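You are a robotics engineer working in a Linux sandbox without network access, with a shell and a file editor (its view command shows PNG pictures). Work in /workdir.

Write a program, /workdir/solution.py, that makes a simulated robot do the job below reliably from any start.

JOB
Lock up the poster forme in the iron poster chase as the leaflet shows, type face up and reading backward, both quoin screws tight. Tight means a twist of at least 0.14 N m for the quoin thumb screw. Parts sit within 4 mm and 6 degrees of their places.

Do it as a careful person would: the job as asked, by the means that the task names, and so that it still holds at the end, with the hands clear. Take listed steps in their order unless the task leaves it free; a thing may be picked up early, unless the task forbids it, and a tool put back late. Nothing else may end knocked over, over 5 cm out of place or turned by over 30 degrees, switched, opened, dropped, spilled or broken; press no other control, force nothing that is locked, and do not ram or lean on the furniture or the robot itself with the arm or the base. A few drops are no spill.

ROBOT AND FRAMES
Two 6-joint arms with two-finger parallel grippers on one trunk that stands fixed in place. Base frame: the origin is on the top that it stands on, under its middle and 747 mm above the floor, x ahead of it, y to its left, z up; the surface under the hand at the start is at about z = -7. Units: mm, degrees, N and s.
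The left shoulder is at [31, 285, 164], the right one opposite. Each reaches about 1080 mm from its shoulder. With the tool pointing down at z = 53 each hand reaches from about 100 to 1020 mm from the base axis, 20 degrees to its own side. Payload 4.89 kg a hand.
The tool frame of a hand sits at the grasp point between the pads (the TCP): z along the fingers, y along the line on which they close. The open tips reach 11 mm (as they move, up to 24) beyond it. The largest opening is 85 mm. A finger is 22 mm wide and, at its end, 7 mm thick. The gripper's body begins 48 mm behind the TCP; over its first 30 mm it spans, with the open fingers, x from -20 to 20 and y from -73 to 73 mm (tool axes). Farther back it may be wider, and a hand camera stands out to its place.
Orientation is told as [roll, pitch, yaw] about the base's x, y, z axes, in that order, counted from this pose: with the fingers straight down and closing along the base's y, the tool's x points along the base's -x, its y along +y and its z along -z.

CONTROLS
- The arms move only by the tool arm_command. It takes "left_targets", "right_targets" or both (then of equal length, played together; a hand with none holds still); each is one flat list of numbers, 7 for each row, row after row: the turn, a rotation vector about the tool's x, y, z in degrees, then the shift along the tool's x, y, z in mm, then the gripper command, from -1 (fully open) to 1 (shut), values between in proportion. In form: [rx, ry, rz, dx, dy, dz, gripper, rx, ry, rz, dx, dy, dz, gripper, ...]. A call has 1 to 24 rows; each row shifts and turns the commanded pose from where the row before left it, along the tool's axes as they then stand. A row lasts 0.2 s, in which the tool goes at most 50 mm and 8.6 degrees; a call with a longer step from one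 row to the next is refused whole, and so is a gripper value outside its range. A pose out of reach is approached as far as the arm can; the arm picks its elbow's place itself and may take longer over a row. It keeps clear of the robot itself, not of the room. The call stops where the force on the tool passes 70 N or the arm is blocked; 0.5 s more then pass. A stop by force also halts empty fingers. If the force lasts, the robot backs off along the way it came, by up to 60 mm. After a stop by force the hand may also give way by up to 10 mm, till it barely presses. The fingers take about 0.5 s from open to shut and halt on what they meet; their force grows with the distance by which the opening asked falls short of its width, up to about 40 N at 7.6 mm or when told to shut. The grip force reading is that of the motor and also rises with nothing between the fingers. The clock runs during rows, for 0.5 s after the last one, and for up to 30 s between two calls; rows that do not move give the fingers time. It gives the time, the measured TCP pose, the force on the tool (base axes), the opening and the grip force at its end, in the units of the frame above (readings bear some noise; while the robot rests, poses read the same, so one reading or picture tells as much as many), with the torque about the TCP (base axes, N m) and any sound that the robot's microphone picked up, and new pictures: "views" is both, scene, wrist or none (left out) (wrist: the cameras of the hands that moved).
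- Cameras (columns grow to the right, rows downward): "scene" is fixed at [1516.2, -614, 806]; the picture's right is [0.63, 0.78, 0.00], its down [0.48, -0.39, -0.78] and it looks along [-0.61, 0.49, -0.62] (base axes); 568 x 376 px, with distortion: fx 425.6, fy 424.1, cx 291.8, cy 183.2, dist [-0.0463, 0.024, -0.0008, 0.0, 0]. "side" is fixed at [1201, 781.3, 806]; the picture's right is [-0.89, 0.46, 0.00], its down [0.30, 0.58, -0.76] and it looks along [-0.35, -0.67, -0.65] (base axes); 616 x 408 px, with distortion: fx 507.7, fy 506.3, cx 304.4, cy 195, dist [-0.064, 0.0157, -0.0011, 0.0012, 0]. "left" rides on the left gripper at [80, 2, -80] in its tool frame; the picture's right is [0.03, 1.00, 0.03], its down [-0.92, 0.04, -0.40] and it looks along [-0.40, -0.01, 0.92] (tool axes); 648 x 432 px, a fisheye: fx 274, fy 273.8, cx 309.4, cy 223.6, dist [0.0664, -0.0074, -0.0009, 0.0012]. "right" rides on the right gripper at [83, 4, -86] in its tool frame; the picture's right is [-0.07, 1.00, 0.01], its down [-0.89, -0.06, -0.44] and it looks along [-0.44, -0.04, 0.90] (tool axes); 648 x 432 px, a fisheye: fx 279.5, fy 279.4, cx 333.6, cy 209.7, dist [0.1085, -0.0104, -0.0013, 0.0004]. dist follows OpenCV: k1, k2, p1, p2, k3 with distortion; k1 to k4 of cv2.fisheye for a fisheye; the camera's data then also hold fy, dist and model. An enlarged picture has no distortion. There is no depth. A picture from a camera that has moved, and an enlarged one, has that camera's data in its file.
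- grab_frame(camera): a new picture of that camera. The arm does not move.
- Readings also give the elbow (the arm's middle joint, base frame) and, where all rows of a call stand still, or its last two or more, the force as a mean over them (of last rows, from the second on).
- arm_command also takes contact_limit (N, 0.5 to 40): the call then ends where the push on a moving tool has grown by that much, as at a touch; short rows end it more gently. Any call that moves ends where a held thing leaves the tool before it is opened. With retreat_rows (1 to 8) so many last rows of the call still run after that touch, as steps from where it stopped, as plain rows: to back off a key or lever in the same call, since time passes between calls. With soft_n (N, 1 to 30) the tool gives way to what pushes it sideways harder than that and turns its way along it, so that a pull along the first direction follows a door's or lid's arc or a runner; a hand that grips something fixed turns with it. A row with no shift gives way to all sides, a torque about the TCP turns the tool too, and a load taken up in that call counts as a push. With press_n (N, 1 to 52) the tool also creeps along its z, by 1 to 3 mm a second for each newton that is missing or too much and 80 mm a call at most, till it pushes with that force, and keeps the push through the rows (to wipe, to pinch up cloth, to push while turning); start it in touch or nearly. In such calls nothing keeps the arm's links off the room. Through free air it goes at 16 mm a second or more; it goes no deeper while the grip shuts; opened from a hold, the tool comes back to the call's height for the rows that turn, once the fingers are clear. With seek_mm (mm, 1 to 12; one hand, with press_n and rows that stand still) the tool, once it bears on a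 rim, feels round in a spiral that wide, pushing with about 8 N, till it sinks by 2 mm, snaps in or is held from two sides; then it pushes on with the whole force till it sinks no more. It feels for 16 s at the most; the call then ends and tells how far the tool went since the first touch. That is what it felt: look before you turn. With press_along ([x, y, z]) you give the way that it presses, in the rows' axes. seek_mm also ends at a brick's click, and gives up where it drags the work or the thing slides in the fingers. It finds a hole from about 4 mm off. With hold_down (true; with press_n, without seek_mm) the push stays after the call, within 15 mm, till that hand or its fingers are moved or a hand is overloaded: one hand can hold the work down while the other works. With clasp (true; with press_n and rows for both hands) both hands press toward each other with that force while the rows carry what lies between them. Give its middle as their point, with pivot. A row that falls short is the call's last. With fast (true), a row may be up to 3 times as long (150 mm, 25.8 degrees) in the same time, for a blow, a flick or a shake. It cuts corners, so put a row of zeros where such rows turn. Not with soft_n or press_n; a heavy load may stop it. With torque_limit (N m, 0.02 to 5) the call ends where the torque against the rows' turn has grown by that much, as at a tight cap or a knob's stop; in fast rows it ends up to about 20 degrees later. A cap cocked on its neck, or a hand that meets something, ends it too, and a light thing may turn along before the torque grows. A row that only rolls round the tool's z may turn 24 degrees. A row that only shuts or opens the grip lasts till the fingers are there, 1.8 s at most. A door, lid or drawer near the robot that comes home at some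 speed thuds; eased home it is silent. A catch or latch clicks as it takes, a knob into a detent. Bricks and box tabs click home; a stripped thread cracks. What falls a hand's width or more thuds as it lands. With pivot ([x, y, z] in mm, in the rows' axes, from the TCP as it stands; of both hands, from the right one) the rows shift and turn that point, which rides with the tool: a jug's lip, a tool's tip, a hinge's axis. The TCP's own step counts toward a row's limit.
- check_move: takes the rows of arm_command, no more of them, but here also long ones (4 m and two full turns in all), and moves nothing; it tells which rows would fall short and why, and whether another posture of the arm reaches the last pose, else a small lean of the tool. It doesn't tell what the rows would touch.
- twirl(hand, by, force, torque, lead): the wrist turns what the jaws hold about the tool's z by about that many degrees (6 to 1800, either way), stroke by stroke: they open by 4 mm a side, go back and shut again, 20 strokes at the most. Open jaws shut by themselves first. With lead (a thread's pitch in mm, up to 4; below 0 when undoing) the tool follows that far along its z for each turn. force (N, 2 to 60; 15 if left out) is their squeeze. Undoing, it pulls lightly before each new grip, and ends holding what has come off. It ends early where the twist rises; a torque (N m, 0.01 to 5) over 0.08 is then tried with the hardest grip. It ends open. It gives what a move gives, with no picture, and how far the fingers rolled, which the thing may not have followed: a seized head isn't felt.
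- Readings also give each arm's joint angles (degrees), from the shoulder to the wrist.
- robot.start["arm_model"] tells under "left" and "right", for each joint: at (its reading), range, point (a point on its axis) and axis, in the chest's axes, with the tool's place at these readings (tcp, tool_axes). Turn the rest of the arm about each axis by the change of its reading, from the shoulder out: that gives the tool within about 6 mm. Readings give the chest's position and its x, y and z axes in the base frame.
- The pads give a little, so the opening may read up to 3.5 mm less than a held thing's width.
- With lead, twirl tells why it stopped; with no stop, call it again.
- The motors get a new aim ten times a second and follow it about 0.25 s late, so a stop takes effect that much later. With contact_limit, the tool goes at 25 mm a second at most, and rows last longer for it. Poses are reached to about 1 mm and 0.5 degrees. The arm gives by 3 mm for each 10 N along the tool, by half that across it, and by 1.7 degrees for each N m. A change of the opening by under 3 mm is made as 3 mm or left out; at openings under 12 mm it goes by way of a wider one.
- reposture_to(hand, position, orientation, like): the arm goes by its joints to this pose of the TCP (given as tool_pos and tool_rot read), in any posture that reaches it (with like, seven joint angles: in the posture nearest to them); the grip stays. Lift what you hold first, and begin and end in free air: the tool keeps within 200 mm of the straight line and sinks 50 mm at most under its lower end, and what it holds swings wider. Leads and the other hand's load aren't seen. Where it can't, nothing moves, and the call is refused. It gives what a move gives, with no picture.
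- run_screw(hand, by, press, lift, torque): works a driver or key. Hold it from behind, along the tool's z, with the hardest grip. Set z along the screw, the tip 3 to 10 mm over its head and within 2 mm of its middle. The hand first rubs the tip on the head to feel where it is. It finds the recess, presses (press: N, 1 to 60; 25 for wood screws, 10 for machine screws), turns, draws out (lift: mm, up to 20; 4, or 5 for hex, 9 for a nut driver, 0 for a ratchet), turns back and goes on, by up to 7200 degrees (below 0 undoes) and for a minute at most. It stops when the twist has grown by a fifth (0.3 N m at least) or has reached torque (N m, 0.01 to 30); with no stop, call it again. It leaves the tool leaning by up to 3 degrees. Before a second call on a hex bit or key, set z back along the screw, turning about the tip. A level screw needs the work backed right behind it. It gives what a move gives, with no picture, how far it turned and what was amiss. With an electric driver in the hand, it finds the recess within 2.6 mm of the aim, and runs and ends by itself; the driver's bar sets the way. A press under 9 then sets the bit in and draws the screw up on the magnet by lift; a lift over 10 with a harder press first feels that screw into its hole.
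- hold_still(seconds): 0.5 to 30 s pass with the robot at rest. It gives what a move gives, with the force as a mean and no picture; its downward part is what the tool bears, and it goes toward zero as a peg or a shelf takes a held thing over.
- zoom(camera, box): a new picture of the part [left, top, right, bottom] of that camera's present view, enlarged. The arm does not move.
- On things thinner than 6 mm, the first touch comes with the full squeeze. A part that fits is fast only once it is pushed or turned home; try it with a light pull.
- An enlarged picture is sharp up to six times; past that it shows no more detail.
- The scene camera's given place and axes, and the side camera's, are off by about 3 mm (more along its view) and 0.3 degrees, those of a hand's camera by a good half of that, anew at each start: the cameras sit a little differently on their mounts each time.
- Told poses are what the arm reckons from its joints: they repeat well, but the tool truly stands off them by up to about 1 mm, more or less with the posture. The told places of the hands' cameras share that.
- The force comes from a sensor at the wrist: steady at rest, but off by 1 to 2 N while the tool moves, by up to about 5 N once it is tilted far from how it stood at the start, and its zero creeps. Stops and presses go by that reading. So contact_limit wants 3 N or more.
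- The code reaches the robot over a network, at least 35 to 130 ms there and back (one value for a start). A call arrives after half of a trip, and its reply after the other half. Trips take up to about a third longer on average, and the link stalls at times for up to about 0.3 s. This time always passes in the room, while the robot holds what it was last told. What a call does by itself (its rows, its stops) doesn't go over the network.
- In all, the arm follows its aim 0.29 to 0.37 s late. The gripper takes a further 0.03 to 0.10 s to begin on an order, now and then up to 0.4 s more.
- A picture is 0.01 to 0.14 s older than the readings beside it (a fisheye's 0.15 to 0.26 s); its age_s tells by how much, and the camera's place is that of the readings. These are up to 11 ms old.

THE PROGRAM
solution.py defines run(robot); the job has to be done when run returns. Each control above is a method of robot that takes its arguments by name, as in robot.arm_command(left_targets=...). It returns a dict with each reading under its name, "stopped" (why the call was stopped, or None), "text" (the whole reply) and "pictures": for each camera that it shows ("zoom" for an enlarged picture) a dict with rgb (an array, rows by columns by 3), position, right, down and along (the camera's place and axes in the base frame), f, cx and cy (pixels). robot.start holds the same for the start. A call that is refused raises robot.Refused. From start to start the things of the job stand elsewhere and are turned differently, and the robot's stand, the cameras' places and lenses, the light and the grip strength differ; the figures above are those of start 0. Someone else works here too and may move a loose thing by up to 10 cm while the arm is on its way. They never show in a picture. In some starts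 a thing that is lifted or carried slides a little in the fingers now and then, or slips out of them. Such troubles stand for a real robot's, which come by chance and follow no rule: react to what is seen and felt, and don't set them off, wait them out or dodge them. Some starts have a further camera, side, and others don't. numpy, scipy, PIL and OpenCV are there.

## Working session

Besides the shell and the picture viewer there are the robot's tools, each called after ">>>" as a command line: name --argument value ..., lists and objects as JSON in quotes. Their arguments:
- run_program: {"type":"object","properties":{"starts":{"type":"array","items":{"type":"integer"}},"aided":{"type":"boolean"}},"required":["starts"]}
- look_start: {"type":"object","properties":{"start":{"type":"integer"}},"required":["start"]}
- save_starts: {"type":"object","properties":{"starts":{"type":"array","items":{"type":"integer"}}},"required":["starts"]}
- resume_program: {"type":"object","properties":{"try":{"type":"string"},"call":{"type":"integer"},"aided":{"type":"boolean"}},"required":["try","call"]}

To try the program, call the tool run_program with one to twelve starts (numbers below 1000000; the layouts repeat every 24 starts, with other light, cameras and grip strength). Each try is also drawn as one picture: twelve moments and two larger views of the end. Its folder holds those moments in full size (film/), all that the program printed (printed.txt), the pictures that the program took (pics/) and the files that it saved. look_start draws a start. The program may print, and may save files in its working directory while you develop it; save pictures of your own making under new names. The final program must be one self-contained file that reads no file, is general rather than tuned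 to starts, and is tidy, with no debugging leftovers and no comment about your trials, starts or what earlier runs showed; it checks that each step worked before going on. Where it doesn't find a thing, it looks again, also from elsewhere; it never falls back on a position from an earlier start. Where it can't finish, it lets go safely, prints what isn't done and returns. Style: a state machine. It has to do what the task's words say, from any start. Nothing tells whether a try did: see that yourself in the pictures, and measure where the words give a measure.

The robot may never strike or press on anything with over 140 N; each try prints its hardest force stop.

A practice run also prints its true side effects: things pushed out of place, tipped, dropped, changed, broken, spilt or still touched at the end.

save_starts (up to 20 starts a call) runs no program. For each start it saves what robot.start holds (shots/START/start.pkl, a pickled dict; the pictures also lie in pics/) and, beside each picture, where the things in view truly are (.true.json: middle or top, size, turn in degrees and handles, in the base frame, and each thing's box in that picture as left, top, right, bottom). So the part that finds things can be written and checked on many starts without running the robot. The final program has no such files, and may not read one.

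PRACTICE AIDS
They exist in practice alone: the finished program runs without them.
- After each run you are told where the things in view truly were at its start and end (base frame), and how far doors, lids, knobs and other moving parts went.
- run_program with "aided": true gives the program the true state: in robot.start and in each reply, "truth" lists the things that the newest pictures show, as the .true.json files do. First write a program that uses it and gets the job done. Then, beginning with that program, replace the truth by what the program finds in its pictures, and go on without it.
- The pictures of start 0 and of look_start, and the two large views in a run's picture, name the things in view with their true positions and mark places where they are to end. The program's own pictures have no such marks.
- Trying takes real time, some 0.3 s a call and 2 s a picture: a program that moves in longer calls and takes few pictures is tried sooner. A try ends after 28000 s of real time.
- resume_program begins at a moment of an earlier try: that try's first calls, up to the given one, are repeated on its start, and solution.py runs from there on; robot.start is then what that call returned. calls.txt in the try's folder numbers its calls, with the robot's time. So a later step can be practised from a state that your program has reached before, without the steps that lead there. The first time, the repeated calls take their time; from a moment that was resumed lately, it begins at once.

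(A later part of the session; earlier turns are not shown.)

>>> run_program --starts '[343,344,345,346,347,348,349,350,353,357,360,375]'

```text
start 343: the program ran to its end; ended at 2225 s after 1183 calls; force stops 0; side effects: none; picture: runs/056_start343/film.png
truly, at the start (base frame, mm): poster letter p middle [968.0, -447.0, 3.0], turned 77.0 degrees; poster letter r middle [892.0, -273.0, 3.0], turned 71.0 degrees; poster letter i middle [940.0, -204.0, 3.0], turned 146.0 degrees; poster letter n middle [795.0, -358.0, 3.0], turned -83.0 degrees; poster letter t middle [756.0, -433.0, 3.0], turned -68.0 degrees; poster letter s middle [733.0, -304.0, 3.0], turned 141.0 degrees; poster letter a middle [853.0, -525.0, 3.0], turned 74.0 degrees; poster letter l middle [974.0, -358.0, 3.0], turned -88.0 degrees; poster letter e middle [901.0, -380.0, 3.0], turned -95.0 degrees; beech furniture stick middle [971.0, 287.0, -1.0], turned -156.0 degrees; beech furniture stick middle [723.0, -509.0, -1.0], turned -16.0 degrees; brass rule middle [849.0, 136.0, 3.0], turned -82.0 degrees; red side stick middle [864.0, 431.0, -1.0], turned 165.0 degrees; steel quoin middle [1052.0, -30.0, 3.0], turned 27.0 degrees; steel quoin middle [707.0, 149.0, 3.0], turned 92.0 degrees; quoin thumb screw middle [908.0, 225.0, 4.0], turned -166.0 degrees
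truly, at the end (base frame, mm): poster letter p middle [751.0, -49.0, 14.0], turned 86.0 degrees; poster letter r middle [749.0, -78.0, 14.0], turned 86.0 degrees; poster letter i middle [747.0, -101.0, 14.0], turned -94.0 degrees; poster letter n middle [746.0, -124.0, 14.0], turned 85.0 degrees; poster letter t middle [743.0, -154.0, 14.0], turned 86.0 degrees; poster letter s middle [810.0, -56.0, 14.0], turned 85.0 degrees; poster letter a middle [807.0, -91.0, 14.0], turned 85.0 degrees; poster letter l middle [805.0, -125.0, 14.0], turned 85.0 degrees; poster letter e middle [802.0, -156.0, 14.0], turned 85.0 degrees; beech furniture stick middle [838.0, -108.0, 11.0], turned 85.0 degrees; beech furniture stick middle [716.0, -99.0, 11.0], turned 86.0 degrees; brass rule middle [777.0, -103.0, 14.0], turned -95.0 degrees; red side stick middle [793.0, -29.0, 11.0], turned 175.0 degrees; steel quoin middle [856.0, -110.0, 14.0], turned -95.0 degrees; steel quoin middle [794.0, -12.0, 14.0], turned 175.0 degrees; quoin thumb screw middle [794.0, -12.0, 25.0], turned -106.0 degrees
Setback: the letter R is not where it was.
Setback: the right arm has no room where it is to go.
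The forme is locked up.

start 344: the program ran to its end; ended at 2010 s after 1088 calls; force stops 0; side effects: none; picture: runs/056_start344/film.png
truly, at the start (base frame, mm): poster letter p middle [949.0, -258.0, 5.0], turned 172.0 degrees; poster letter r middle [715.0, -261.0, 5.0], turned 31.0 degrees; poster letter i middle [813.0, -298.0, 5.0], turned -108.0 degrees; poster letter n middle [952.0, 9.0, 5.0], turned 62.0 degrees; poster letter t middle [1020.0, -399.0, 5.0], turned 84.0 degrees; poster letter s middle [1009.0, -181.0, 5.0], turned 135.0 degrees; poster letter a middle [790.0, -235.0, 5.0], turned 157.0 degrees; poster letter l middle [875.0, -359.0, 5.0], turned 96.0 degrees; poster letter e middle [713.0, -396.0, 5.0], turned -179.0 degrees; beech furniture stick middle [757.0, 209.0, 1.0], turned -99.0 degrees; beech furniture stick middle [803.0, 231.0, 1.0], turned 93.0 degrees; brass rule middle [874.0, -509.0, 5.0], turned 169.0 degrees; red side stick middle [686.0, 190.0, 1.0], turned 101.0 degrees; steel quoin middle [986.0, 186.0, 5.0], turned 151.0 degrees; steel quoin middle [967.0, 321.0, 5.0], turned 32.0 degrees; quoin thumb screw middle [765.0, 482.0, 7.0], turned -37.0 degrees
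truly, at the end (base frame, mm): poster letter p middle [736.0, 10.0, 16.0], turned 92.0 degrees; poster letter r middle [737.0, -20.0, 16.0], turned 92.0 degrees; poster letter i middle [737.0, -43.0, 16.0], turned -88.0 degrees; poster letter n middle [738.0, -67.0, 16.0], turned 92.0 degrees; poster letter t middle [739.0, -96.0, 16.0], turned 92.0 degrees; poster letter s middle [795.0, 9.0, 16.0], turned 92.0 degrees; poster letter a middle [796.0, -27.0, 16.0], turned 92.0 degrees; poster letter l middle [798.0, -61.0, 16.0], turned 92.0 degrees; poster letter e middle [799.0, -92.0, 16.0], turned 92.0 degrees; beech furniture stick middle [829.0, -39.0, 13.0], turned 92.0 degrees; beech furniture stick middle [705.0, -44.0, 13.0], turned -88.0 degrees; brass rule middle [767.0, -41.0, 16.0], turned -88.0 degrees; red side stick middle [776.0, 34.0, 13.0], turned -178.0 degrees; steel quoin middle [772.0, 52.0, 17.0], turned -179.0 degrees; steel quoin middle [848.0, -39.0, 17.0], turned -89.0 degrees; quoin thumb screw middle [848.0, -39.0, 28.0], turned 94.0 degrees
Setback: the quoin is not where it was.
Setback: the beech stick has slipped out of the jaws.
The forme is locked up.

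start 345: the program ran to its end; ended at 1591 s after 808 calls; force stops 0; side effects: none; picture: runs/056_start345/film.png
truly, at the start (base frame, mm): poster letter p middle [340.0, -228.0, 7.0], turned 91.0 degrees; poster letter r middle [204.0, -398.0, 7.0], turned 176.0 degrees; poster letter i middle [304.0, -334.0, 7.0], turned -1.0 degrees; poster letter n middle [509.0, -456.0, 7.0], turned -139.0 degrees; poster letter t middle [246.0, -296.0, 7.0], turned 11.0 degrees; poster letter s middle [227.0, -196.0, 7.0], turned -74.0 degrees; poster letter a middle [385.0, -305.0, 7.0], turned -173.0 degrees; poster letter l middle [388.0, -433.0, 7.0], turned 102.0 degrees; poster letter e middle [390.0, -159.0, 7.0], turned -58.0 degrees; beech furniture stick middle [971.0, -325.0, 3.0], turned -17.0 degrees; beech furniture stick middle [655.0, -469.0, 3.0], turned -71.0 degrees; brass rule middle [819.0, -319.0, 7.0], turned 19.0 degrees; red side stick middle [845.0, -126.0, 3.0], turned 4.0 degrees; steel quoin middle [881.0, -411.0, 7.0], turned 169.0 degrees; steel quoin middle [108.0, -284.0, 7.0], turned -35.0 degrees; quoin thumb screw middle [769.0, -172.0, 9.0], turned 133.0 degrees
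truly, at the end (base frame, mm): poster letter p middle [598.0, -198.0, 18.0], turned 4.0 degrees; poster letter r middle [570.0, -200.0, 18.0], turned 4.0 degrees; poster letter i middle [547.0, -202.0, 18.0], turned 4.0 degrees; poster letter n middle [524.0, -203.0, 18.0], turned 4.0 degrees; poster letter t middle [495.0, -205.0, 18.0], turned 4.0 degrees; poster letter s middle [599.0, -256.0, 18.0], turned 4.0 degrees; poster letter a middle [565.0, -258.0, 18.0], turned 4.0 degrees; poster letter l middle [532.0, -260.0, 18.0], turned 4.0 degrees; poster letter e middle [501.0, -262.0, 18.0], turned 4.0 degrees; beech furniture stick middle [545.0, -171.0, 15.0], turned 4.0 degrees; beech furniture stick middle [553.0, -290.0, 15.0], turned 4.0 degrees; brass rule middle [549.0, -230.0, 18.0], turned 4.0 degrees; red side stick middle [622.0, -235.0, 15.0], turned 93.0 degrees; steel quoin middle [554.0, -308.0, 18.0], turned 3.0 degrees; steel quoin middle [639.0, -234.0, 18.0], turned -87.0 degrees; quoin thumb screw middle [639.0, -234.0, 29.0], turned -137.0 degrees
Setback: the quoin has slipped out of the jaws.
The forme is locked up.

start 346: the program ran to its end; ended at 1585 s after 872 calls; force stops 0; side effects: none; picture: runs/056_start346/film.png
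truly, at the start (base frame, mm): poster letter p middle [740.0, -526.0, 10.0], turned -71.0 degrees; poster letter r middle [637.0, -303.0, 10.0], turned 91.0 degrees; poster letter i middle [668.0, -374.0, 10.0], turned 61.0 degrees; poster letter n middle [743.0, -316.0, 10.0], turned -91.0 degrees; poster letter t middle [805.0, -429.0, 10.0], turned -1.0 degrees; poster letter s middle [654.0, -198.0, 10.0], turned -92.0 degrees; poster letter a middle [729.0, -230.0, 10.0], turned -137.0 degrees; poster letter l middle [965.0, -206.0, 10.0], turned -2.0 degrees; poster letter e middle [639.0, -487.0, 10.0], turned -88.0 degrees; beech furniture stick middle [843.0, 476.0, 6.0], turned -32.0 degrees; beech furniture stick middle [759.0, 185.0, 6.0], turned 82.0 degrees; brass rule middle [988.0, 16.0, 10.0], turned 65.0 degrees; red side stick middle [688.0, 224.0, 6.0], turned 75.0 degrees; steel quoin middle [960.0, 206.0, 10.0], turned 24.0 degrees; steel quoin middle [889.0, -432.0, 10.0], turned 100.0 degrees; quoin thumb screw middle [926.0, 58.0, 11.0], turned -29.0 degrees
truly, at the end (base frame, mm): poster letter p middle [711.0, 5.0, 22.0], turned 83.0 degrees; poster letter r middle [707.0, -27.0, 22.0], turned 83.0 degrees; poster letter i middle [704.0, -52.0, 22.0], turned 83.0 degrees; poster letter n middle [701.0, -78.0, 22.0], turned 83.0 degrees; poster letter t middle [697.0, -111.0, 22.0], turned 83.0 degrees; poster letter s middle [776.0, -5.0, 22.0], turned 83.0 degrees; poster letter a middle [771.0, -44.0, 22.0], turned 83.0 degrees; poster letter l middle [767.0, -81.0, 22.0], turned 83.0 degrees; poster letter e middle [763.0, -116.0, 22.0], turned 83.0 degrees; beech furniture stick middle [805.0, -64.0, 18.0], turned -97.0 degrees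; beech furniture stick middle [669.0, -47.0, 18.0], turned 83.0 degrees; brass rule middle [737.0, -56.0, 22.0], turned 83.0 degrees; red side stick middle [758.0, 26.0, 18.0], turned -7.0 degrees; steel quoin middle [761.0, 46.0, 23.0], turned -8.0 degrees; steel quoin middle [826.0, -66.0, 23.0], turned -98.0 degrees; quoin thumb screw middle [826.0, -66.0, 35.0], turned -103.0 degrees
Setback: the letter E has slipped out of the jaws.
Setback: the left arm has no room where it is to go.
Setback: the screw has slipped out of the jaws.
The forme is locked up.

start 347: the program ran to its end; ended at 2131 s after 1071 calls; force stops 0; side effects: none; picture: runs/056_start347/film.png
truly, at the start (base frame, mm): poster letter p middle [683.0, -612.0, 2.0], turned 57.0 degrees; poster letter r middle [849.0, -420.0, 2.0], turned 150.0 degrees; poster letter i middle [1073.0, -326.0, 2.0], turned -16.0 degrees; poster letter n middle [748.0, -485.0, 2.0], turned 90.0 degrees; poster letter t middle [819.0, -314.0, 2.0], turned 170.0 degrees; poster letter s middle [952.0, -126.0, 2.0], turned -137.0 degrees; poster letter a middle [943.0, -360.0, 2.0], turned 74.0 degrees; poster letter l middle [985.0, -197.0, 2.0], turned 78.0 degrees; poster letter e middle [734.0, -380.0, 2.0], turned 144.0 degrees; beech furniture stick middle [920.0, 368.0, -1.0], turned -126.0 degrees; beech furniture stick middle [957.0, 56.0, -1.0], turned -160.0 degrees; brass rule middle [797.0, 117.0, 2.0], turned 89.0 degrees; red side stick middle [737.0, 248.0, -1.0], turned -84.0 degrees; steel quoin middle [946.0, 179.0, 3.0], turned -24.0 degrees; steel quoin middle [871.0, -531.0, 3.0], turned 173.0 degrees; quoin thumb screw middle [743.0, 84.0, 4.0], turned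 124.0 degrees
truly, at the end (base frame, mm): poster letter p middle [742.0, -79.0, 14.0], turned 88.0 degrees; poster letter r middle [742.0, -108.0, 14.0], turned 88.0 degrees; poster letter i middle [741.0, -131.0, 14.0], turned 88.0 degrees; poster letter n middle [740.0, -155.0, 14.0], turned 88.0 degrees; poster letter t middle [739.0, -185.0, 14.0], turned 88.0 degrees; poster letter s middle [803.0, -82.0, 14.0], turned 88.0 degrees; poster letter a middle [802.0, -118.0, 14.0], turned 88.0 degrees; poster letter l middle [801.0, -153.0, 14.0], turned 88.0 degrees; poster letter e middle [800.0, -185.0, 14.0], turned 88.0 degrees; beech furniture stick middle [708.0, -130.0, 10.0], turned 88.0 degrees; beech furniture stick middle [834.0, -134.0, 10.0], turned 88.0 degrees; brass rule middle [771.0, -132.0, 14.0], turned 88.0 degrees; red side stick middle [783.0, -56.0, 10.0], turned -2.0 degrees; steel quoin middle [785.0, -38.0, 14.0], turned 177.0 degrees; steel quoin middle [853.0, -135.0, 14.0], turned -93.0 degrees; quoin thumb screw middle [853.0, -135.0, 26.0], turned -25.0 degrees
Setback: the letter N does not lie as it was thought to.
The forme is locked up.

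start 348: the program ran to its end; ended at 2012 s after 1036 calls; force stops 0; side effects: none; picture: runs/056_start348/film.png
truly, at the start (base frame, mm): poster letter p middle [682.0, -135.0, 5.0], turned -136.0 degrees; poster letter r middle [966.0, -191.0, 5.0], turned 152.0 degrees; poster letter i middle [770.0, -132.0, 5.0], turned 114.0 degrees; poster letter n middle [861.0, -150.0, 5.0], turned -114.0 degrees; poster letter t middle [953.0, 109.0, 5.0], turned -97.0 degrees; poster letter s middle [757.0, -335.0, 5.0], turned 77.0 degrees; poster letter a middle [686.0, -328.0, 5.0], turned -164.0 degrees; poster letter l middle [780.0, -238.0, 5.0], turned 35.0 degrees; poster letter e middle [1046.0, -245.0, 5.0], turned 8.0 degrees; beech furniture stick middle [814.0, 559.0, 1.0], turned -10.0 degrees; beech furniture stick middle [771.0, 251.0, 1.0], turned 29.0 degrees; brass rule middle [952.0, 12.0, 5.0], turned 123.0 degrees; red side stick middle [727.0, -469.0, 1.0], turned 141.0 degrees; steel quoin middle [970.0, 271.0, 5.0], turned -107.0 degrees; steel quoin middle [690.0, 278.0, 5.0], turned 75.0 degrees; quoin thumb screw middle [692.0, 422.0, 6.0], turned 94.0 degrees
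truly, at the end (base frame, mm): poster letter p middle [728.0, 58.0, 17.0], turned 88.0 degrees; poster letter r middle [727.0, 26.0, 17.0], turned 88.0 degrees; poster letter i middle [726.0, 2.0, 17.0], turned -92.0 degrees; poster letter n middle [725.0, -24.0, 17.0], turned 88.0 degrees; poster letter t middle [724.0, -56.0, 17.0], turned 88.0 degrees; poster letter s middle [791.0, 54.0, 17.0], turned 88.0 degrees; poster letter a middle [790.0, 15.0, 17.0], turned 88.0 degrees; poster letter l middle [789.0, -21.0, 17.0], turned 88.0 degrees; poster letter e middle [788.0, -55.0, 17.0], turned 88.0 degrees; beech furniture stick middle [824.0, -1.0, 13.0], turned -92.0 degrees; beech furniture stick middle [691.0, 3.0, 13.0], turned 88.0 degrees; brass rule middle [758.0, 1.0, 17.0], turned 88.0 degrees; red side stick middle [772.0, 82.0, 13.0], turned -2.0 degrees; steel quoin middle [844.0, -2.0, 17.0], turned -92.0 degrees; steel quoin middle [770.0, 101.0, 17.0], turned -2.0 degrees; quoin thumb screw middle [844.0, -2.0, 29.0], turned 5.0 degrees
The forme is locked up.

start 349: the program ran to its end; ended at 2051 s after 1085 calls; force stops 0; side effects: none; picture: runs/056_start349/film.png
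truly, at the start (base frame, mm): poster letter p middle [855.0, -563.0, 7.0], turned 129.0 degrees; poster letter r middle [741.0, -281.0, 7.0], turned 124.0 degrees; poster letter i middle [672.0, -278.0, 7.0], turned 166.0 degrees; poster letter n middle [880.0, -357.0, 7.0], turned 96.0 degrees; poster letter t middle [952.0, -412.0, 7.0], turned -13.0 degrees; poster letter s middle [814.0, -236.0, 7.0], turned -6.0 degrees; poster letter a middle [951.0, -171.0, 7.0], turned -148.0 degrees; poster letter l middle [923.0, -285.0, 7.0], turned -49.0 degrees; poster letter e middle [973.0, -66.0, 7.0], turned -44.0 degrees; beech furniture stick middle [702.0, 409.0, 4.0], turned -93.0 degrees; beech furniture stick middle [698.0, 212.0, 4.0], turned 102.0 degrees; brass rule middle [932.0, 432.0, 7.0], turned -76.0 degrees; red side stick middle [1028.0, 105.0, 4.0], turned -70.0 degrees; steel quoin middle [874.0, 214.0, 8.0], turned 88.0 degrees; steel quoin middle [773.0, -433.0, 8.0], turned -170.0 degrees; quoin thumb screw middle [741.0, 104.0, 9.0], turned -145.0 degrees
truly, at the end (base frame, mm): poster letter p middle [736.0, 2.0, 19.0], turned 91.0 degrees; poster letter r middle [737.0, -29.0, 19.0], turned 91.0 degrees; poster letter i middle [738.0, -53.0, 19.0], turned -89.0 degrees; poster letter n middle [738.0, -77.0, 19.0], turned 91.0 degrees; poster letter t middle [739.0, -108.0, 19.0], turned 91.0 degrees; poster letter s middle [798.0, 1.0, 19.0], turned 91.0 degrees; poster letter a middle [799.0, -37.0, 19.0], turned 91.0 degrees; poster letter l middle [800.0, -72.0, 19.0], turned 91.0 degrees; poster letter e middle [801.0, -105.0, 19.0], turned 91.0 degrees; beech furniture stick middle [704.0, -53.0, 16.0], turned -89.0 degrees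; beech furniture stick middle [833.0, -50.0, 16.0], turned 91.0 degrees; brass rule middle [769.0, -52.0, 19.0], turned -89.0 degrees; red side stick middle [778.0, 27.0, 16.0], turned 1.0 degrees; steel quoin middle [777.0, 46.0, 20.0], turned -180.0 degrees; steel quoin middle [853.0, -50.0, 20.0], turned 90.0 degrees; quoin thumb screw middle [777.0, 46.0, 31.0], turned 92.0 degrees
Setback: something is in the way of the letter E.
Setback: the letter L is not where it was.
The forme is locked up.

start 350: the program ran to its end; ended at 2356 s after 1203 calls; force stops 0; side effects: none; picture: runs/056_start350/film.png
truly, at the start (base frame, mm): poster letter p middle [661.0, -225.0, 7.0], turned -35.0 degrees; poster letter r middle [760.0, -462.0, 7.0], turned -154.0 degrees; poster letter i middle [836.0, -372.0, 7.0], turned -48.0 degrees; poster letter n middle [732.0, -253.0, 7.0], turned -18.0 degrees; poster letter t middle [828.0, -231.0, 7.0], turned -31.0 degrees; poster letter s middle [954.0, -60.0, 7.0], turned 92.0 degrees; poster letter a middle [694.0, -326.0, 7.0], turned 79.0 degrees; poster letter l middle [837.0, -508.0, 7.0], turned 38.0 degrees; poster letter e middle [1002.0, -202.0, 7.0], turned -43.0 degrees; beech furniture stick middle [941.0, 42.0, 3.0], turned -58.0 degrees; beech furniture stick middle [701.0, 419.0, 3.0], turned 50.0 degrees; brass rule middle [787.0, 206.0, 7.0], turned 119.0 degrees; red side stick middle [709.0, 187.0, 3.0], turned -87.0 degrees; steel quoin middle [982.0, 162.0, 7.0], turned 0.0 degrees; steel quoin middle [679.0, -506.0, 7.0], turned 91.0 degrees; quoin thumb screw middle [665.0, 308.0, 9.0], turned -171.0 degrees
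truly, at the end (base frame, mm): poster letter p middle [712.0, -15.0, 19.0], turned 88.0 degrees; poster letter r middle [711.0, -46.0, 19.0], turned 88.0 degrees; poster letter i middle [711.0, -70.0, 19.0], turned 88.0 degrees; poster letter n middle [710.0, -94.0, 19.0], turned 88.0 degrees; poster letter t middle [709.0, -125.0, 19.0], turned 88.0 degrees; poster letter s middle [774.0, -19.0, 19.0], turned 88.0 degrees; poster letter a middle [773.0, -56.0, 19.0], turned 88.0 degrees; poster letter l middle [772.0, -91.0, 19.0], turned 88.0 degrees; poster letter e middle [771.0, -124.0, 19.0], turned 88.0 degrees; beech furniture stick middle [805.0, -73.0, 16.0], turned -92.0 degrees; beech furniture stick middle [677.0, -68.0, 15.0], turned 88.0 degrees; brass rule middle [742.0, -71.0, 19.0], turned 88.0 degrees; red side stick middle [755.0, 7.0, 15.0], turned 178.0 degrees; steel quoin middle [756.0, 26.0, 19.0], turned 177.0 degrees; steel quoin middle [825.0, -73.0, 19.0], turned -93.0 degrees; quoin thumb screw middle [756.0, 26.0, 31.0], turned -48.0 degrees
Setback: the letter I is not where it was.
Setback: the beech stick is not where it was.
Setback: the screw did not enter its hole.
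Setback: the screw did not enter its hole.
The forme is locked up.

start 353: the program ran to its end; ended at 1826 s after 922 calls; force stops 0; side effects: none; picture: runs/056_start353/film.png
truly, at the start (base frame, mm): poster letter p middle [933.0, -464.0, 2.0], turned -50.0 degrees; poster letter r middle [975.0, -355.0, 2.0], turned -25.0 degrees; poster letter i middle [982.0, -160.0, 2.0], turned -161.0 degrees; poster letter n middle [857.0, -360.0, 2.0], turned 134.0 degrees; poster letter t middle [782.0, -603.0, 2.0], turned -127.0 degrees; poster letter s middle [674.0, -423.0, 2.0], turned -136.0 degrees; poster letter a middle [740.0, -314.0, 2.0], turned 16.0 degrees; poster letter l middle [664.0, -331.0, 2.0], turned -24.0 degrees; poster letter e middle [785.0, -458.0, 2.0], turned -63.0 degrees; beech furniture stick middle [938.0, 179.0, -1.0], turned 72.0 degrees; beech furniture stick middle [1021.0, 1.0, -1.0], turned -124.0 degrees; brass rule middle [709.0, 126.0, 2.0], turned 107.0 degrees; red side stick middle [649.0, 134.0, -1.0], turned 89.0 degrees; steel quoin middle [827.0, 111.0, 3.0], turned 84.0 degrees; steel quoin middle [743.0, -517.0, 3.0], turned 179.0 degrees; quoin thumb screw middle [961.0, 376.0, 4.0], turned 42.0 degrees
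truly, at the end (base frame, mm): poster letter p middle [700.0, -79.0, 15.0], turned 89.0 degrees; poster letter r middle [699.0, -112.0, 15.0], turned 89.0 degrees; poster letter i middle [699.0, -137.0, 15.0], turned -91.0 degrees; poster letter n middle [699.0, -163.0, 15.0], turned 89.0 degrees; poster letter t middle [698.0, -196.0, 15.0], turned 89.0 degrees; poster letter s middle [765.0, -82.0, 15.0], turned 89.0 degrees; poster letter a middle [765.0, -121.0, 15.0], turned 89.0 degrees; poster letter l middle [764.0, -159.0, 15.0], turned 89.0 degrees; poster letter e middle [764.0, -194.0, 15.0], turned 89.0 degrees; beech furniture stick middle [664.0, -137.0, 11.0], turned 89.0 degrees; beech furniture stick middle [800.0, -138.0, 11.0], turned -91.0 degrees; brass rule middle [732.0, -137.0, 15.0], turned 89.0 degrees; red side stick middle [745.0, -54.0, 11.0], turned 179.0 degrees; steel quoin middle [745.0, -34.0, 16.0], turned 179.0 degrees; steel quoin middle [821.0, -138.0, 16.0], turned -92.0 degrees; quoin thumb screw middle [821.0, -138.0, 28.0], turned 41.0 degrees
The forme is locked up.

start 357: the program ran to its end; ended at 2854 s after 1437 calls; force stops 0; side effects: none; picture: runs/056_start357/film.png
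truly, at the start (base frame, mm): poster letter p middle [1072.0, -89.0, 6.0], turned -85.0 degrees; poster letter r middle [755.0, -176.0, 6.0], turned 26.0 degrees; poster letter i middle [999.0, -101.0, 6.0], turned 68.0 degrees; poster letter n middle [739.0, -435.0, 6.0], turned 49.0 degrees; poster letter t middle [911.0, -373.0, 6.0], turned -62.0 degrees; poster letter s middle [950.0, -33.0, 6.0], turned 70.0 degrees; poster letter a middle [786.0, -84.0, 6.0], turned -99.0 degrees; poster letter l middle [906.0, -111.0, 6.0], turned 139.0 degrees; poster letter e middle [729.0, -270.0, 6.0], turned 74.0 degrees; beech furniture stick middle [759.0, 356.0, 2.0], turned -89.0 degrees; beech furniture stick middle [974.0, 78.0, 2.0], turned -85.0 degrees; brass rule middle [802.0, 285.0, 6.0], turned 87.0 degrees; red side stick middle [697.0, 464.0, 2.0], turned 98.0 degrees; steel quoin middle [877.0, 294.0, 6.0], turned -93.0 degrees; steel quoin middle [841.0, -283.0, 6.0], turned -34.0 degrees; quoin thumb screw middle [847.0, 393.0, 7.0], turned -158.0 degrees
truly, at the end (base frame, mm): poster letter p middle [745.0, 106.0, 17.0], turned 92.0 degrees; poster letter r middle [745.0, 77.0, 17.0], turned 92.0 degrees; poster letter i middle [746.0, 55.0, 17.0], turned -88.0 degrees; poster letter n middle [747.0, 32.0, 17.0], turned 92.0 degrees; poster letter t middle [748.0, 3.0, 17.0], turned 92.0 degrees; poster letter s middle [802.0, 105.0, 17.0], turned 92.0 degrees; poster letter a middle [803.0, 70.0, 17.0], turned 92.0 degrees; poster letter l middle [804.0, 38.0, 17.0], turned 92.0 degrees; poster letter e middle [805.0, 7.0, 17.0], turned 92.0 degrees; beech furniture stick middle [715.0, 54.0, 13.0], turned -88.0 degrees; beech furniture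 stick middle [835.0, 58.0, 13.0], turned -88.0 degrees; brass rule middle [775.0, 56.0, 17.0], turned 92.0 degrees; red side stick middle [782.0, 129.0, 13.0], turned 1.0 degrees; steel quoin middle [853.0, 58.0, 17.0], turned 91.0 degrees; steel quoin middle [780.0, 146.0, 17.0], turned -179.0 degrees; quoin thumb screw middle [853.0, 58.0, 28.0], turned 77.0 degrees
Setback: the letter N does not lie as it was thought to.
Setback: the fingers met something beside the beech stick.
The forme is locked up.

start 360: the program ran to its end; ended at 2314 s after 1207 calls; force stops 0; side effects: none; picture: runs/056_start360/film.png
truly, at the start (base frame, mm): poster letter p middle [978.0, 9.0, 5.0], turned -169.0 degrees; poster letter r middle [1035.0, -88.0, 5.0], turned -88.0 degrees; poster letter i middle [1070.0, -278.0, 5.0], turned -137.0 degrees; poster letter n middle [797.0, -385.0, 5.0], turned 136.0 degrees; poster letter t middle [814.0, -306.0, 5.0], turned -156.0 degrees; poster letter s middle [717.0, -246.0, 5.0], turned -169.0 degrees; poster letter a middle [882.0, -384.0, 5.0], turned 33.0 degrees; poster letter l middle [749.0, -311.0, 5.0], turned -66.0 degrees; poster letter e middle [889.0, -196.0, 5.0], turned 155.0 degrees; beech furniture stick middle [864.0, 286.0, 2.0], turned 176.0 degrees; beech furniture stick middle [680.0, 167.0, 2.0], turned -79.0 degrees; brass rule middle [911.0, 153.0, 5.0], turned -2.0 degrees; red side stick middle [782.0, 174.0, 2.0], turned -79.0 degrees; steel quoin middle [731.0, 226.0, 6.0], turned -74.0 degrees; steel quoin middle [788.0, -524.0, 6.0], turned -110.0 degrees; quoin thumb screw middle [654.0, 497.0, 7.0], turned 153.0 degrees
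truly, at the end (base frame, mm): poster letter p middle [737.0, -14.0, 18.0], turned 96.0 degrees; poster letter r middle [740.0, -46.0, 18.0], turned 96.0 degrees; poster letter i middle [743.0, -70.0, 18.0], turned -84.0 degrees; poster letter n middle [746.0, -95.0, 18.0], turned 96.0 degrees; poster letter t middle [749.0, -127.0, 18.0], turned 96.0 degrees; poster letter s middle [801.0, -9.0, 18.0], turned 96.0 degrees; poster letter a middle [805.0, -48.0, 18.0], turned 96.0 degrees; poster letter l middle [809.0, -84.0, 18.0], turned 96.0 degrees; poster letter e middle [813.0, -118.0, 18.0], turned 96.0 degrees; beech furniture stick middle [708.0, -73.0, 14.0], turned 96.0 degrees; beech furniture stick middle [841.0, -59.0, 14.0], turned 96.0 degrees; brass rule middle [775.0, -66.0, 18.0], turned -84.0 degrees; red side stick middle [778.0, 16.0, 14.0], turned -174.0 degrees; steel quoin middle [775.0, 35.0, 18.0], turned 5.0 degrees; steel quoin middle [862.0, -57.0, 18.0], turned 95.0 degrees; quoin thumb screw middle [862.0, -57.0, 30.0], turned -26.0 degrees
Setback: the letter A is not where it was.
The forme is locked up.

start 375: the program ran to its end; ended at 2198 s after 1121 calls; force stops 0; side effects: none; picture: runs/056_start375/film.png
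truly, at the start (base frame, mm): poster letter p middle [874.0, -364.0, 9.0], turned 130.0 degrees; poster letter r middle [666.0, -331.0, 9.0], turned -155.0 degrees; poster letter i middle [703.0, -466.0, 9.0], turned 160.0 degrees; poster letter n middle [704.0, -248.0, 9.0], turned -164.0 degrees; poster letter t middle [884.0, -442.0, 9.0], turned 75.0 degrees; poster letter s middle [641.0, -250.0, 9.0], turned 95.0 degrees; poster letter a middle [928.0, -105.0, 9.0], turned -156.0 degrees; poster letter l middle [905.0, -252.0, 9.0], turned 146.0 degrees; poster letter e middle [829.0, -259.0, 9.0], turned -79.0 degrees; beech furniture stick middle [962.0, 66.0, 6.0], turned 154.0 degrees; beech furniture stick middle [708.0, 138.0, 6.0], turned 70.0 degrees; brass rule middle [855.0, 427.0, 9.0], turned -138.0 degrees; red side stick middle [610.0, 166.0, 6.0], turned 97.0 degrees; steel quoin middle [834.0, 249.0, 10.0], turned -150.0 degrees; steel quoin middle [784.0, -566.0, 10.0], turned 154.0 degrees; quoin thumb screw middle [615.0, 332.0, 11.0], turned 68.0 degrees
truly, at the end (base frame, mm): poster letter p middle [673.0, -41.0, 21.0], turned 93.0 degrees; poster letter r middle [674.0, -72.0, 21.0], turned 93.0 degrees; poster letter i middle [676.0, -95.0, 21.0], turned -87.0 degrees; poster letter n middle [677.0, -119.0, 21.0], turned 93.0 degrees; poster letter t middle [678.0, -150.0, 21.0], turned 93.0 degrees; poster letter s middle [734.0, -41.0, 21.0], turned 93.0 degrees; poster letter a middle [736.0, -78.0, 21.0], turned 93.0 degrees; poster letter l middle [737.0, -112.0, 21.0], turned 93.0 degrees; poster letter e middle [739.0, -144.0, 21.0], turned 93.0 degrees; beech furniture stick middle [769.0, -90.0, 17.0], turned 93.0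 degrees; beech furniture stick middle [643.0, -97.0, 17.0], turned 93.0 degrees; brass rule middle [706.0, -93.0, 21.0], turned -87.0 degrees; red side stick middle [713.0, -15.0, 17.0], turned 2.0 degrees; steel quoin middle [789.0, -89.0, 21.0], turned 92.0 degrees; steel quoin middle [712.0, 3.0, 21.0], turned -178.0 degrees; quoin thumb screw middle [789.0, -89.0, 33.0], turned -118.0 degrees
Setback: the left arm has no room where it is to go.
Setback: the letter N does not lie as it was thought to.
The forme is locked up.
```

View /workdir/runs/056_start350/film.png

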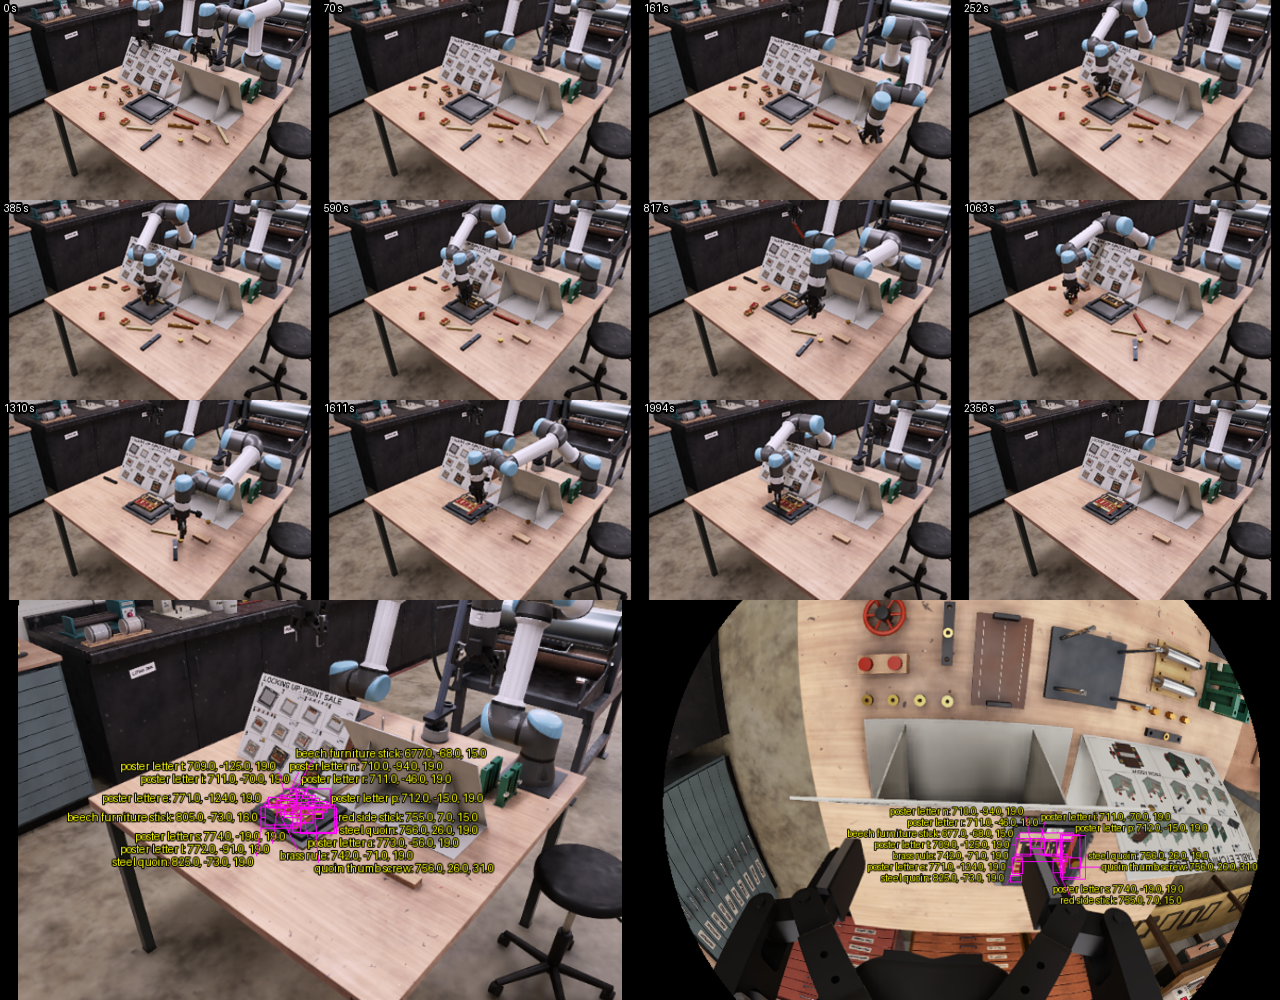

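```bash
cd /workdir && ls runs/056_start350 runs/056_start350/film; ls runs/056_start350/pics | tail -5; tail -30 runs/056_start350/calls.txt | cut -c1-200
```

```text
runs/056_start350:
calls.txt
film
film.png
pics
printed.txt
solution.py

runs/056_start350/film:
00_0s.png
01_70s.png
02_161s.png
03_252s.png
04_385s.png
05_590s.png
06_817s.png
07_1063s.png
08_1310s.png
09_1611s.png
10_1994s.png
11_2356s.png
982_zoom.png
993_zoom.json
993_zoom.png
998_zoom.json
998_zoom.png
1174 2304.8 s twirl
1175 2305.8 s arm_command
1176 2308.3 s arm_command
1177 2320.0 s twirl
1178 2321.1 s arm_command
1179 2322.2 s arm_command
1180 2323.3 s hold_still
1181 2324.4 s hold_still
1182 2325.9 s arm_command
1183 2326.8 s arm_command
1184 2327.8 s hold_still
1185 2328.9 s hold_still
1186 2329.8 s arm_command
1187 2330.9 s hold_still
1188 2332.0 s hold_still
1189 2332.9 s arm_command
1190 2334.0 s hold_still
1191 2335.1 s hold_still
1192 2336.3 s arm_command
1193 2337.8 s arm_command
1194 2339.6 s arm_command
1195 2340.5 s arm_command
1196 2340.6 s zoom
1197 2342.4 s arm_command
1198 2343.3 s arm_command
1199 2343.4 s zoom
1200 2348.9 s arm_command
1201 2352.2 s arm_command
1202 2353.7 s arm_command
1203 2355.5 s arm_command
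```

```bash
cd /workdir && cat > endsheet.py <<'E'
import sys,glob,os,re
from PIL import Image, ImageDraw
runs=sorted(glob.glob(f'runs/{sys.argv[1]}_*'))
W=440
sheet=Image.new('RGB',(W*4,W*3))
for i,r in enumerate(runs):
    ps=sorted(glob.glob(r+'/pics/*_zoom.png'),key=lambda p:int(os.path.basename(p).split('_')[0]))
    im=Image.open(ps[int(sys.argv[2]) if len(sys.argv)>2 else -1]).convert('RGB'); im.thumbnail((W,W))
    ImageDraw.Draw(im).text((4,4),r[-3:],fill=(255,255,0))
    sheet.paste(im,(i%4*W,i//4*W))
sheet.save('v/end.png')
E
python endsheet.py 056
```

```text
(no output)
```

View /workdir/v/end.png

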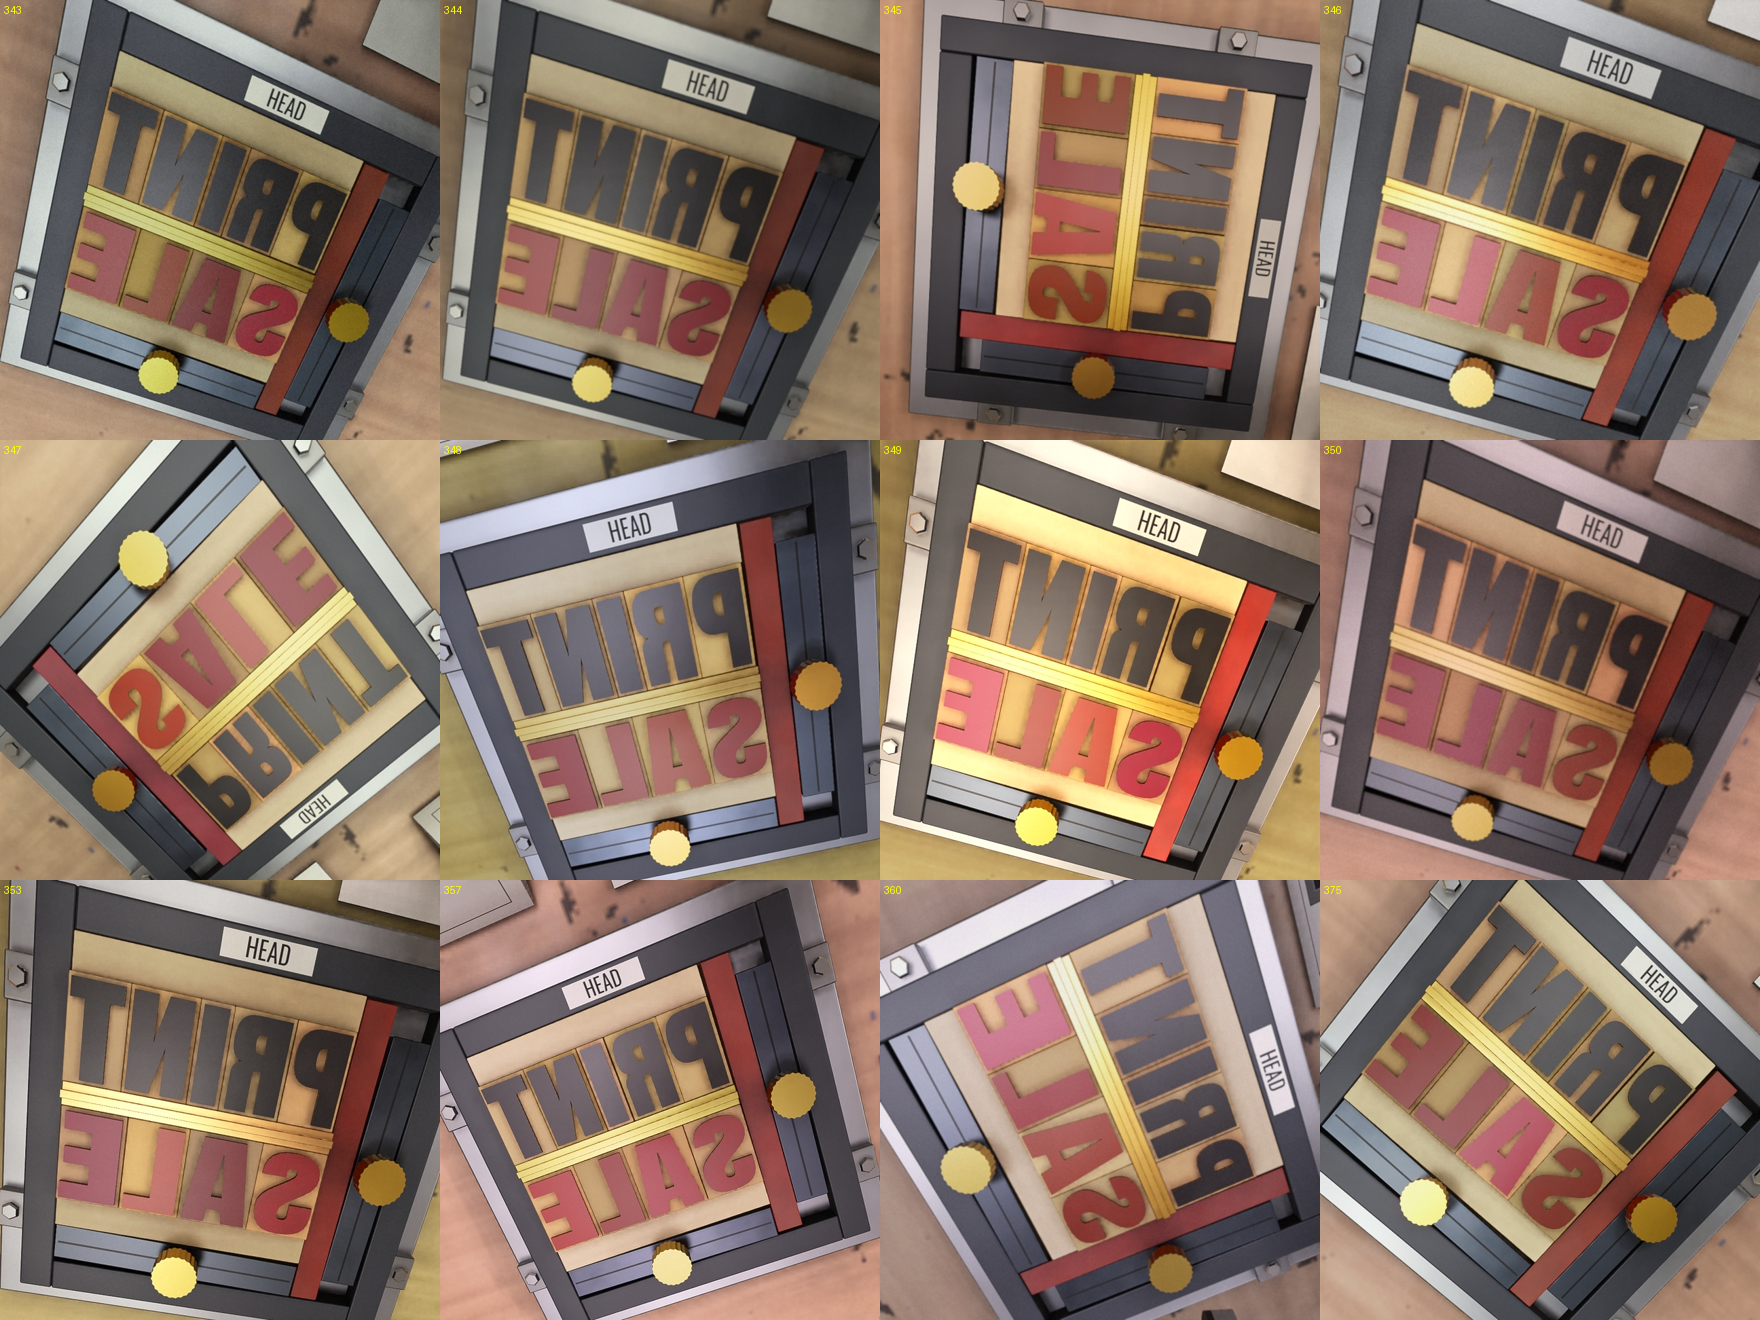

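```bash
cd /workdir && grep -n -i "symmetr\|nick\|either way\|half turn" solution.py | head -20; sed -n 1,60p solution.py; grep -n -i "trial\|earlier run\|start [0-9]\|debug\|todo" solution.py | head
```

```text
"""Lock up the poster forme in the iron chase.

The chase, the standing cards and the loose parts are found by fitting their edges to the cameras' pictures.
The parts then go in as the leaflet lists them: a beech stick, PRINT, the rule, SALE, a beech stick, the side
stick, both quoins and both thumb screws, which are run down and tried by the wrist's torque. Each step is
checked by sight or touch. A part out of reach is raked in, and one that has been moved or has slipped is
looked for again. The state machine is the class Job at the end of the file.
"""
import itertools
from collections import Counter
from contextlib import suppress
from dataclasses import dataclass, replace
from enum import Enum, auto
from functools import cached_property
from operator import itemgetter

import cv2
import numpy as np
from scipy.sparse.csgraph import dijkstra
from scipy.spatial import cKDTree
from scipy.spatial.distance import cdist
from scipy.spatial.transform import Rotation

# ----------------------------------------------------------------------------
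# Frames and boxes. A pose is a 4 x 4 matrix; units are mm and degrees.
# ----------------------------------------------------------------------------
X, Y, Z = np.eye(3)
inverse = np.linalg.inv
first, last = itemgetter(0), itemgetter(-1)


def norm(vectors):
    return np.linalg.norm(vectors, axis=-1)


def unit(vectors):
    return vectors / (norm(vectors)[..., None] + 1e-12)


def wrap(angle, period=360.0):
    return (angle + period / 2) % period - period / 2


def shift(vector):
    pose = np.eye(4)
    pose[:3, 3] = vector
    return pose


def turn(vector):
    pose = np.eye(4)
    pose[:3, :3] = cv2.Rodrigues(np.radians(np.asarray(vector, float)))[0]
    return pose


def flat(x, y, z, yaw=0.0):
    return shift([x, y, z]) @ turn(Z * yaw)


def flats(x, y, z, yaw):
```

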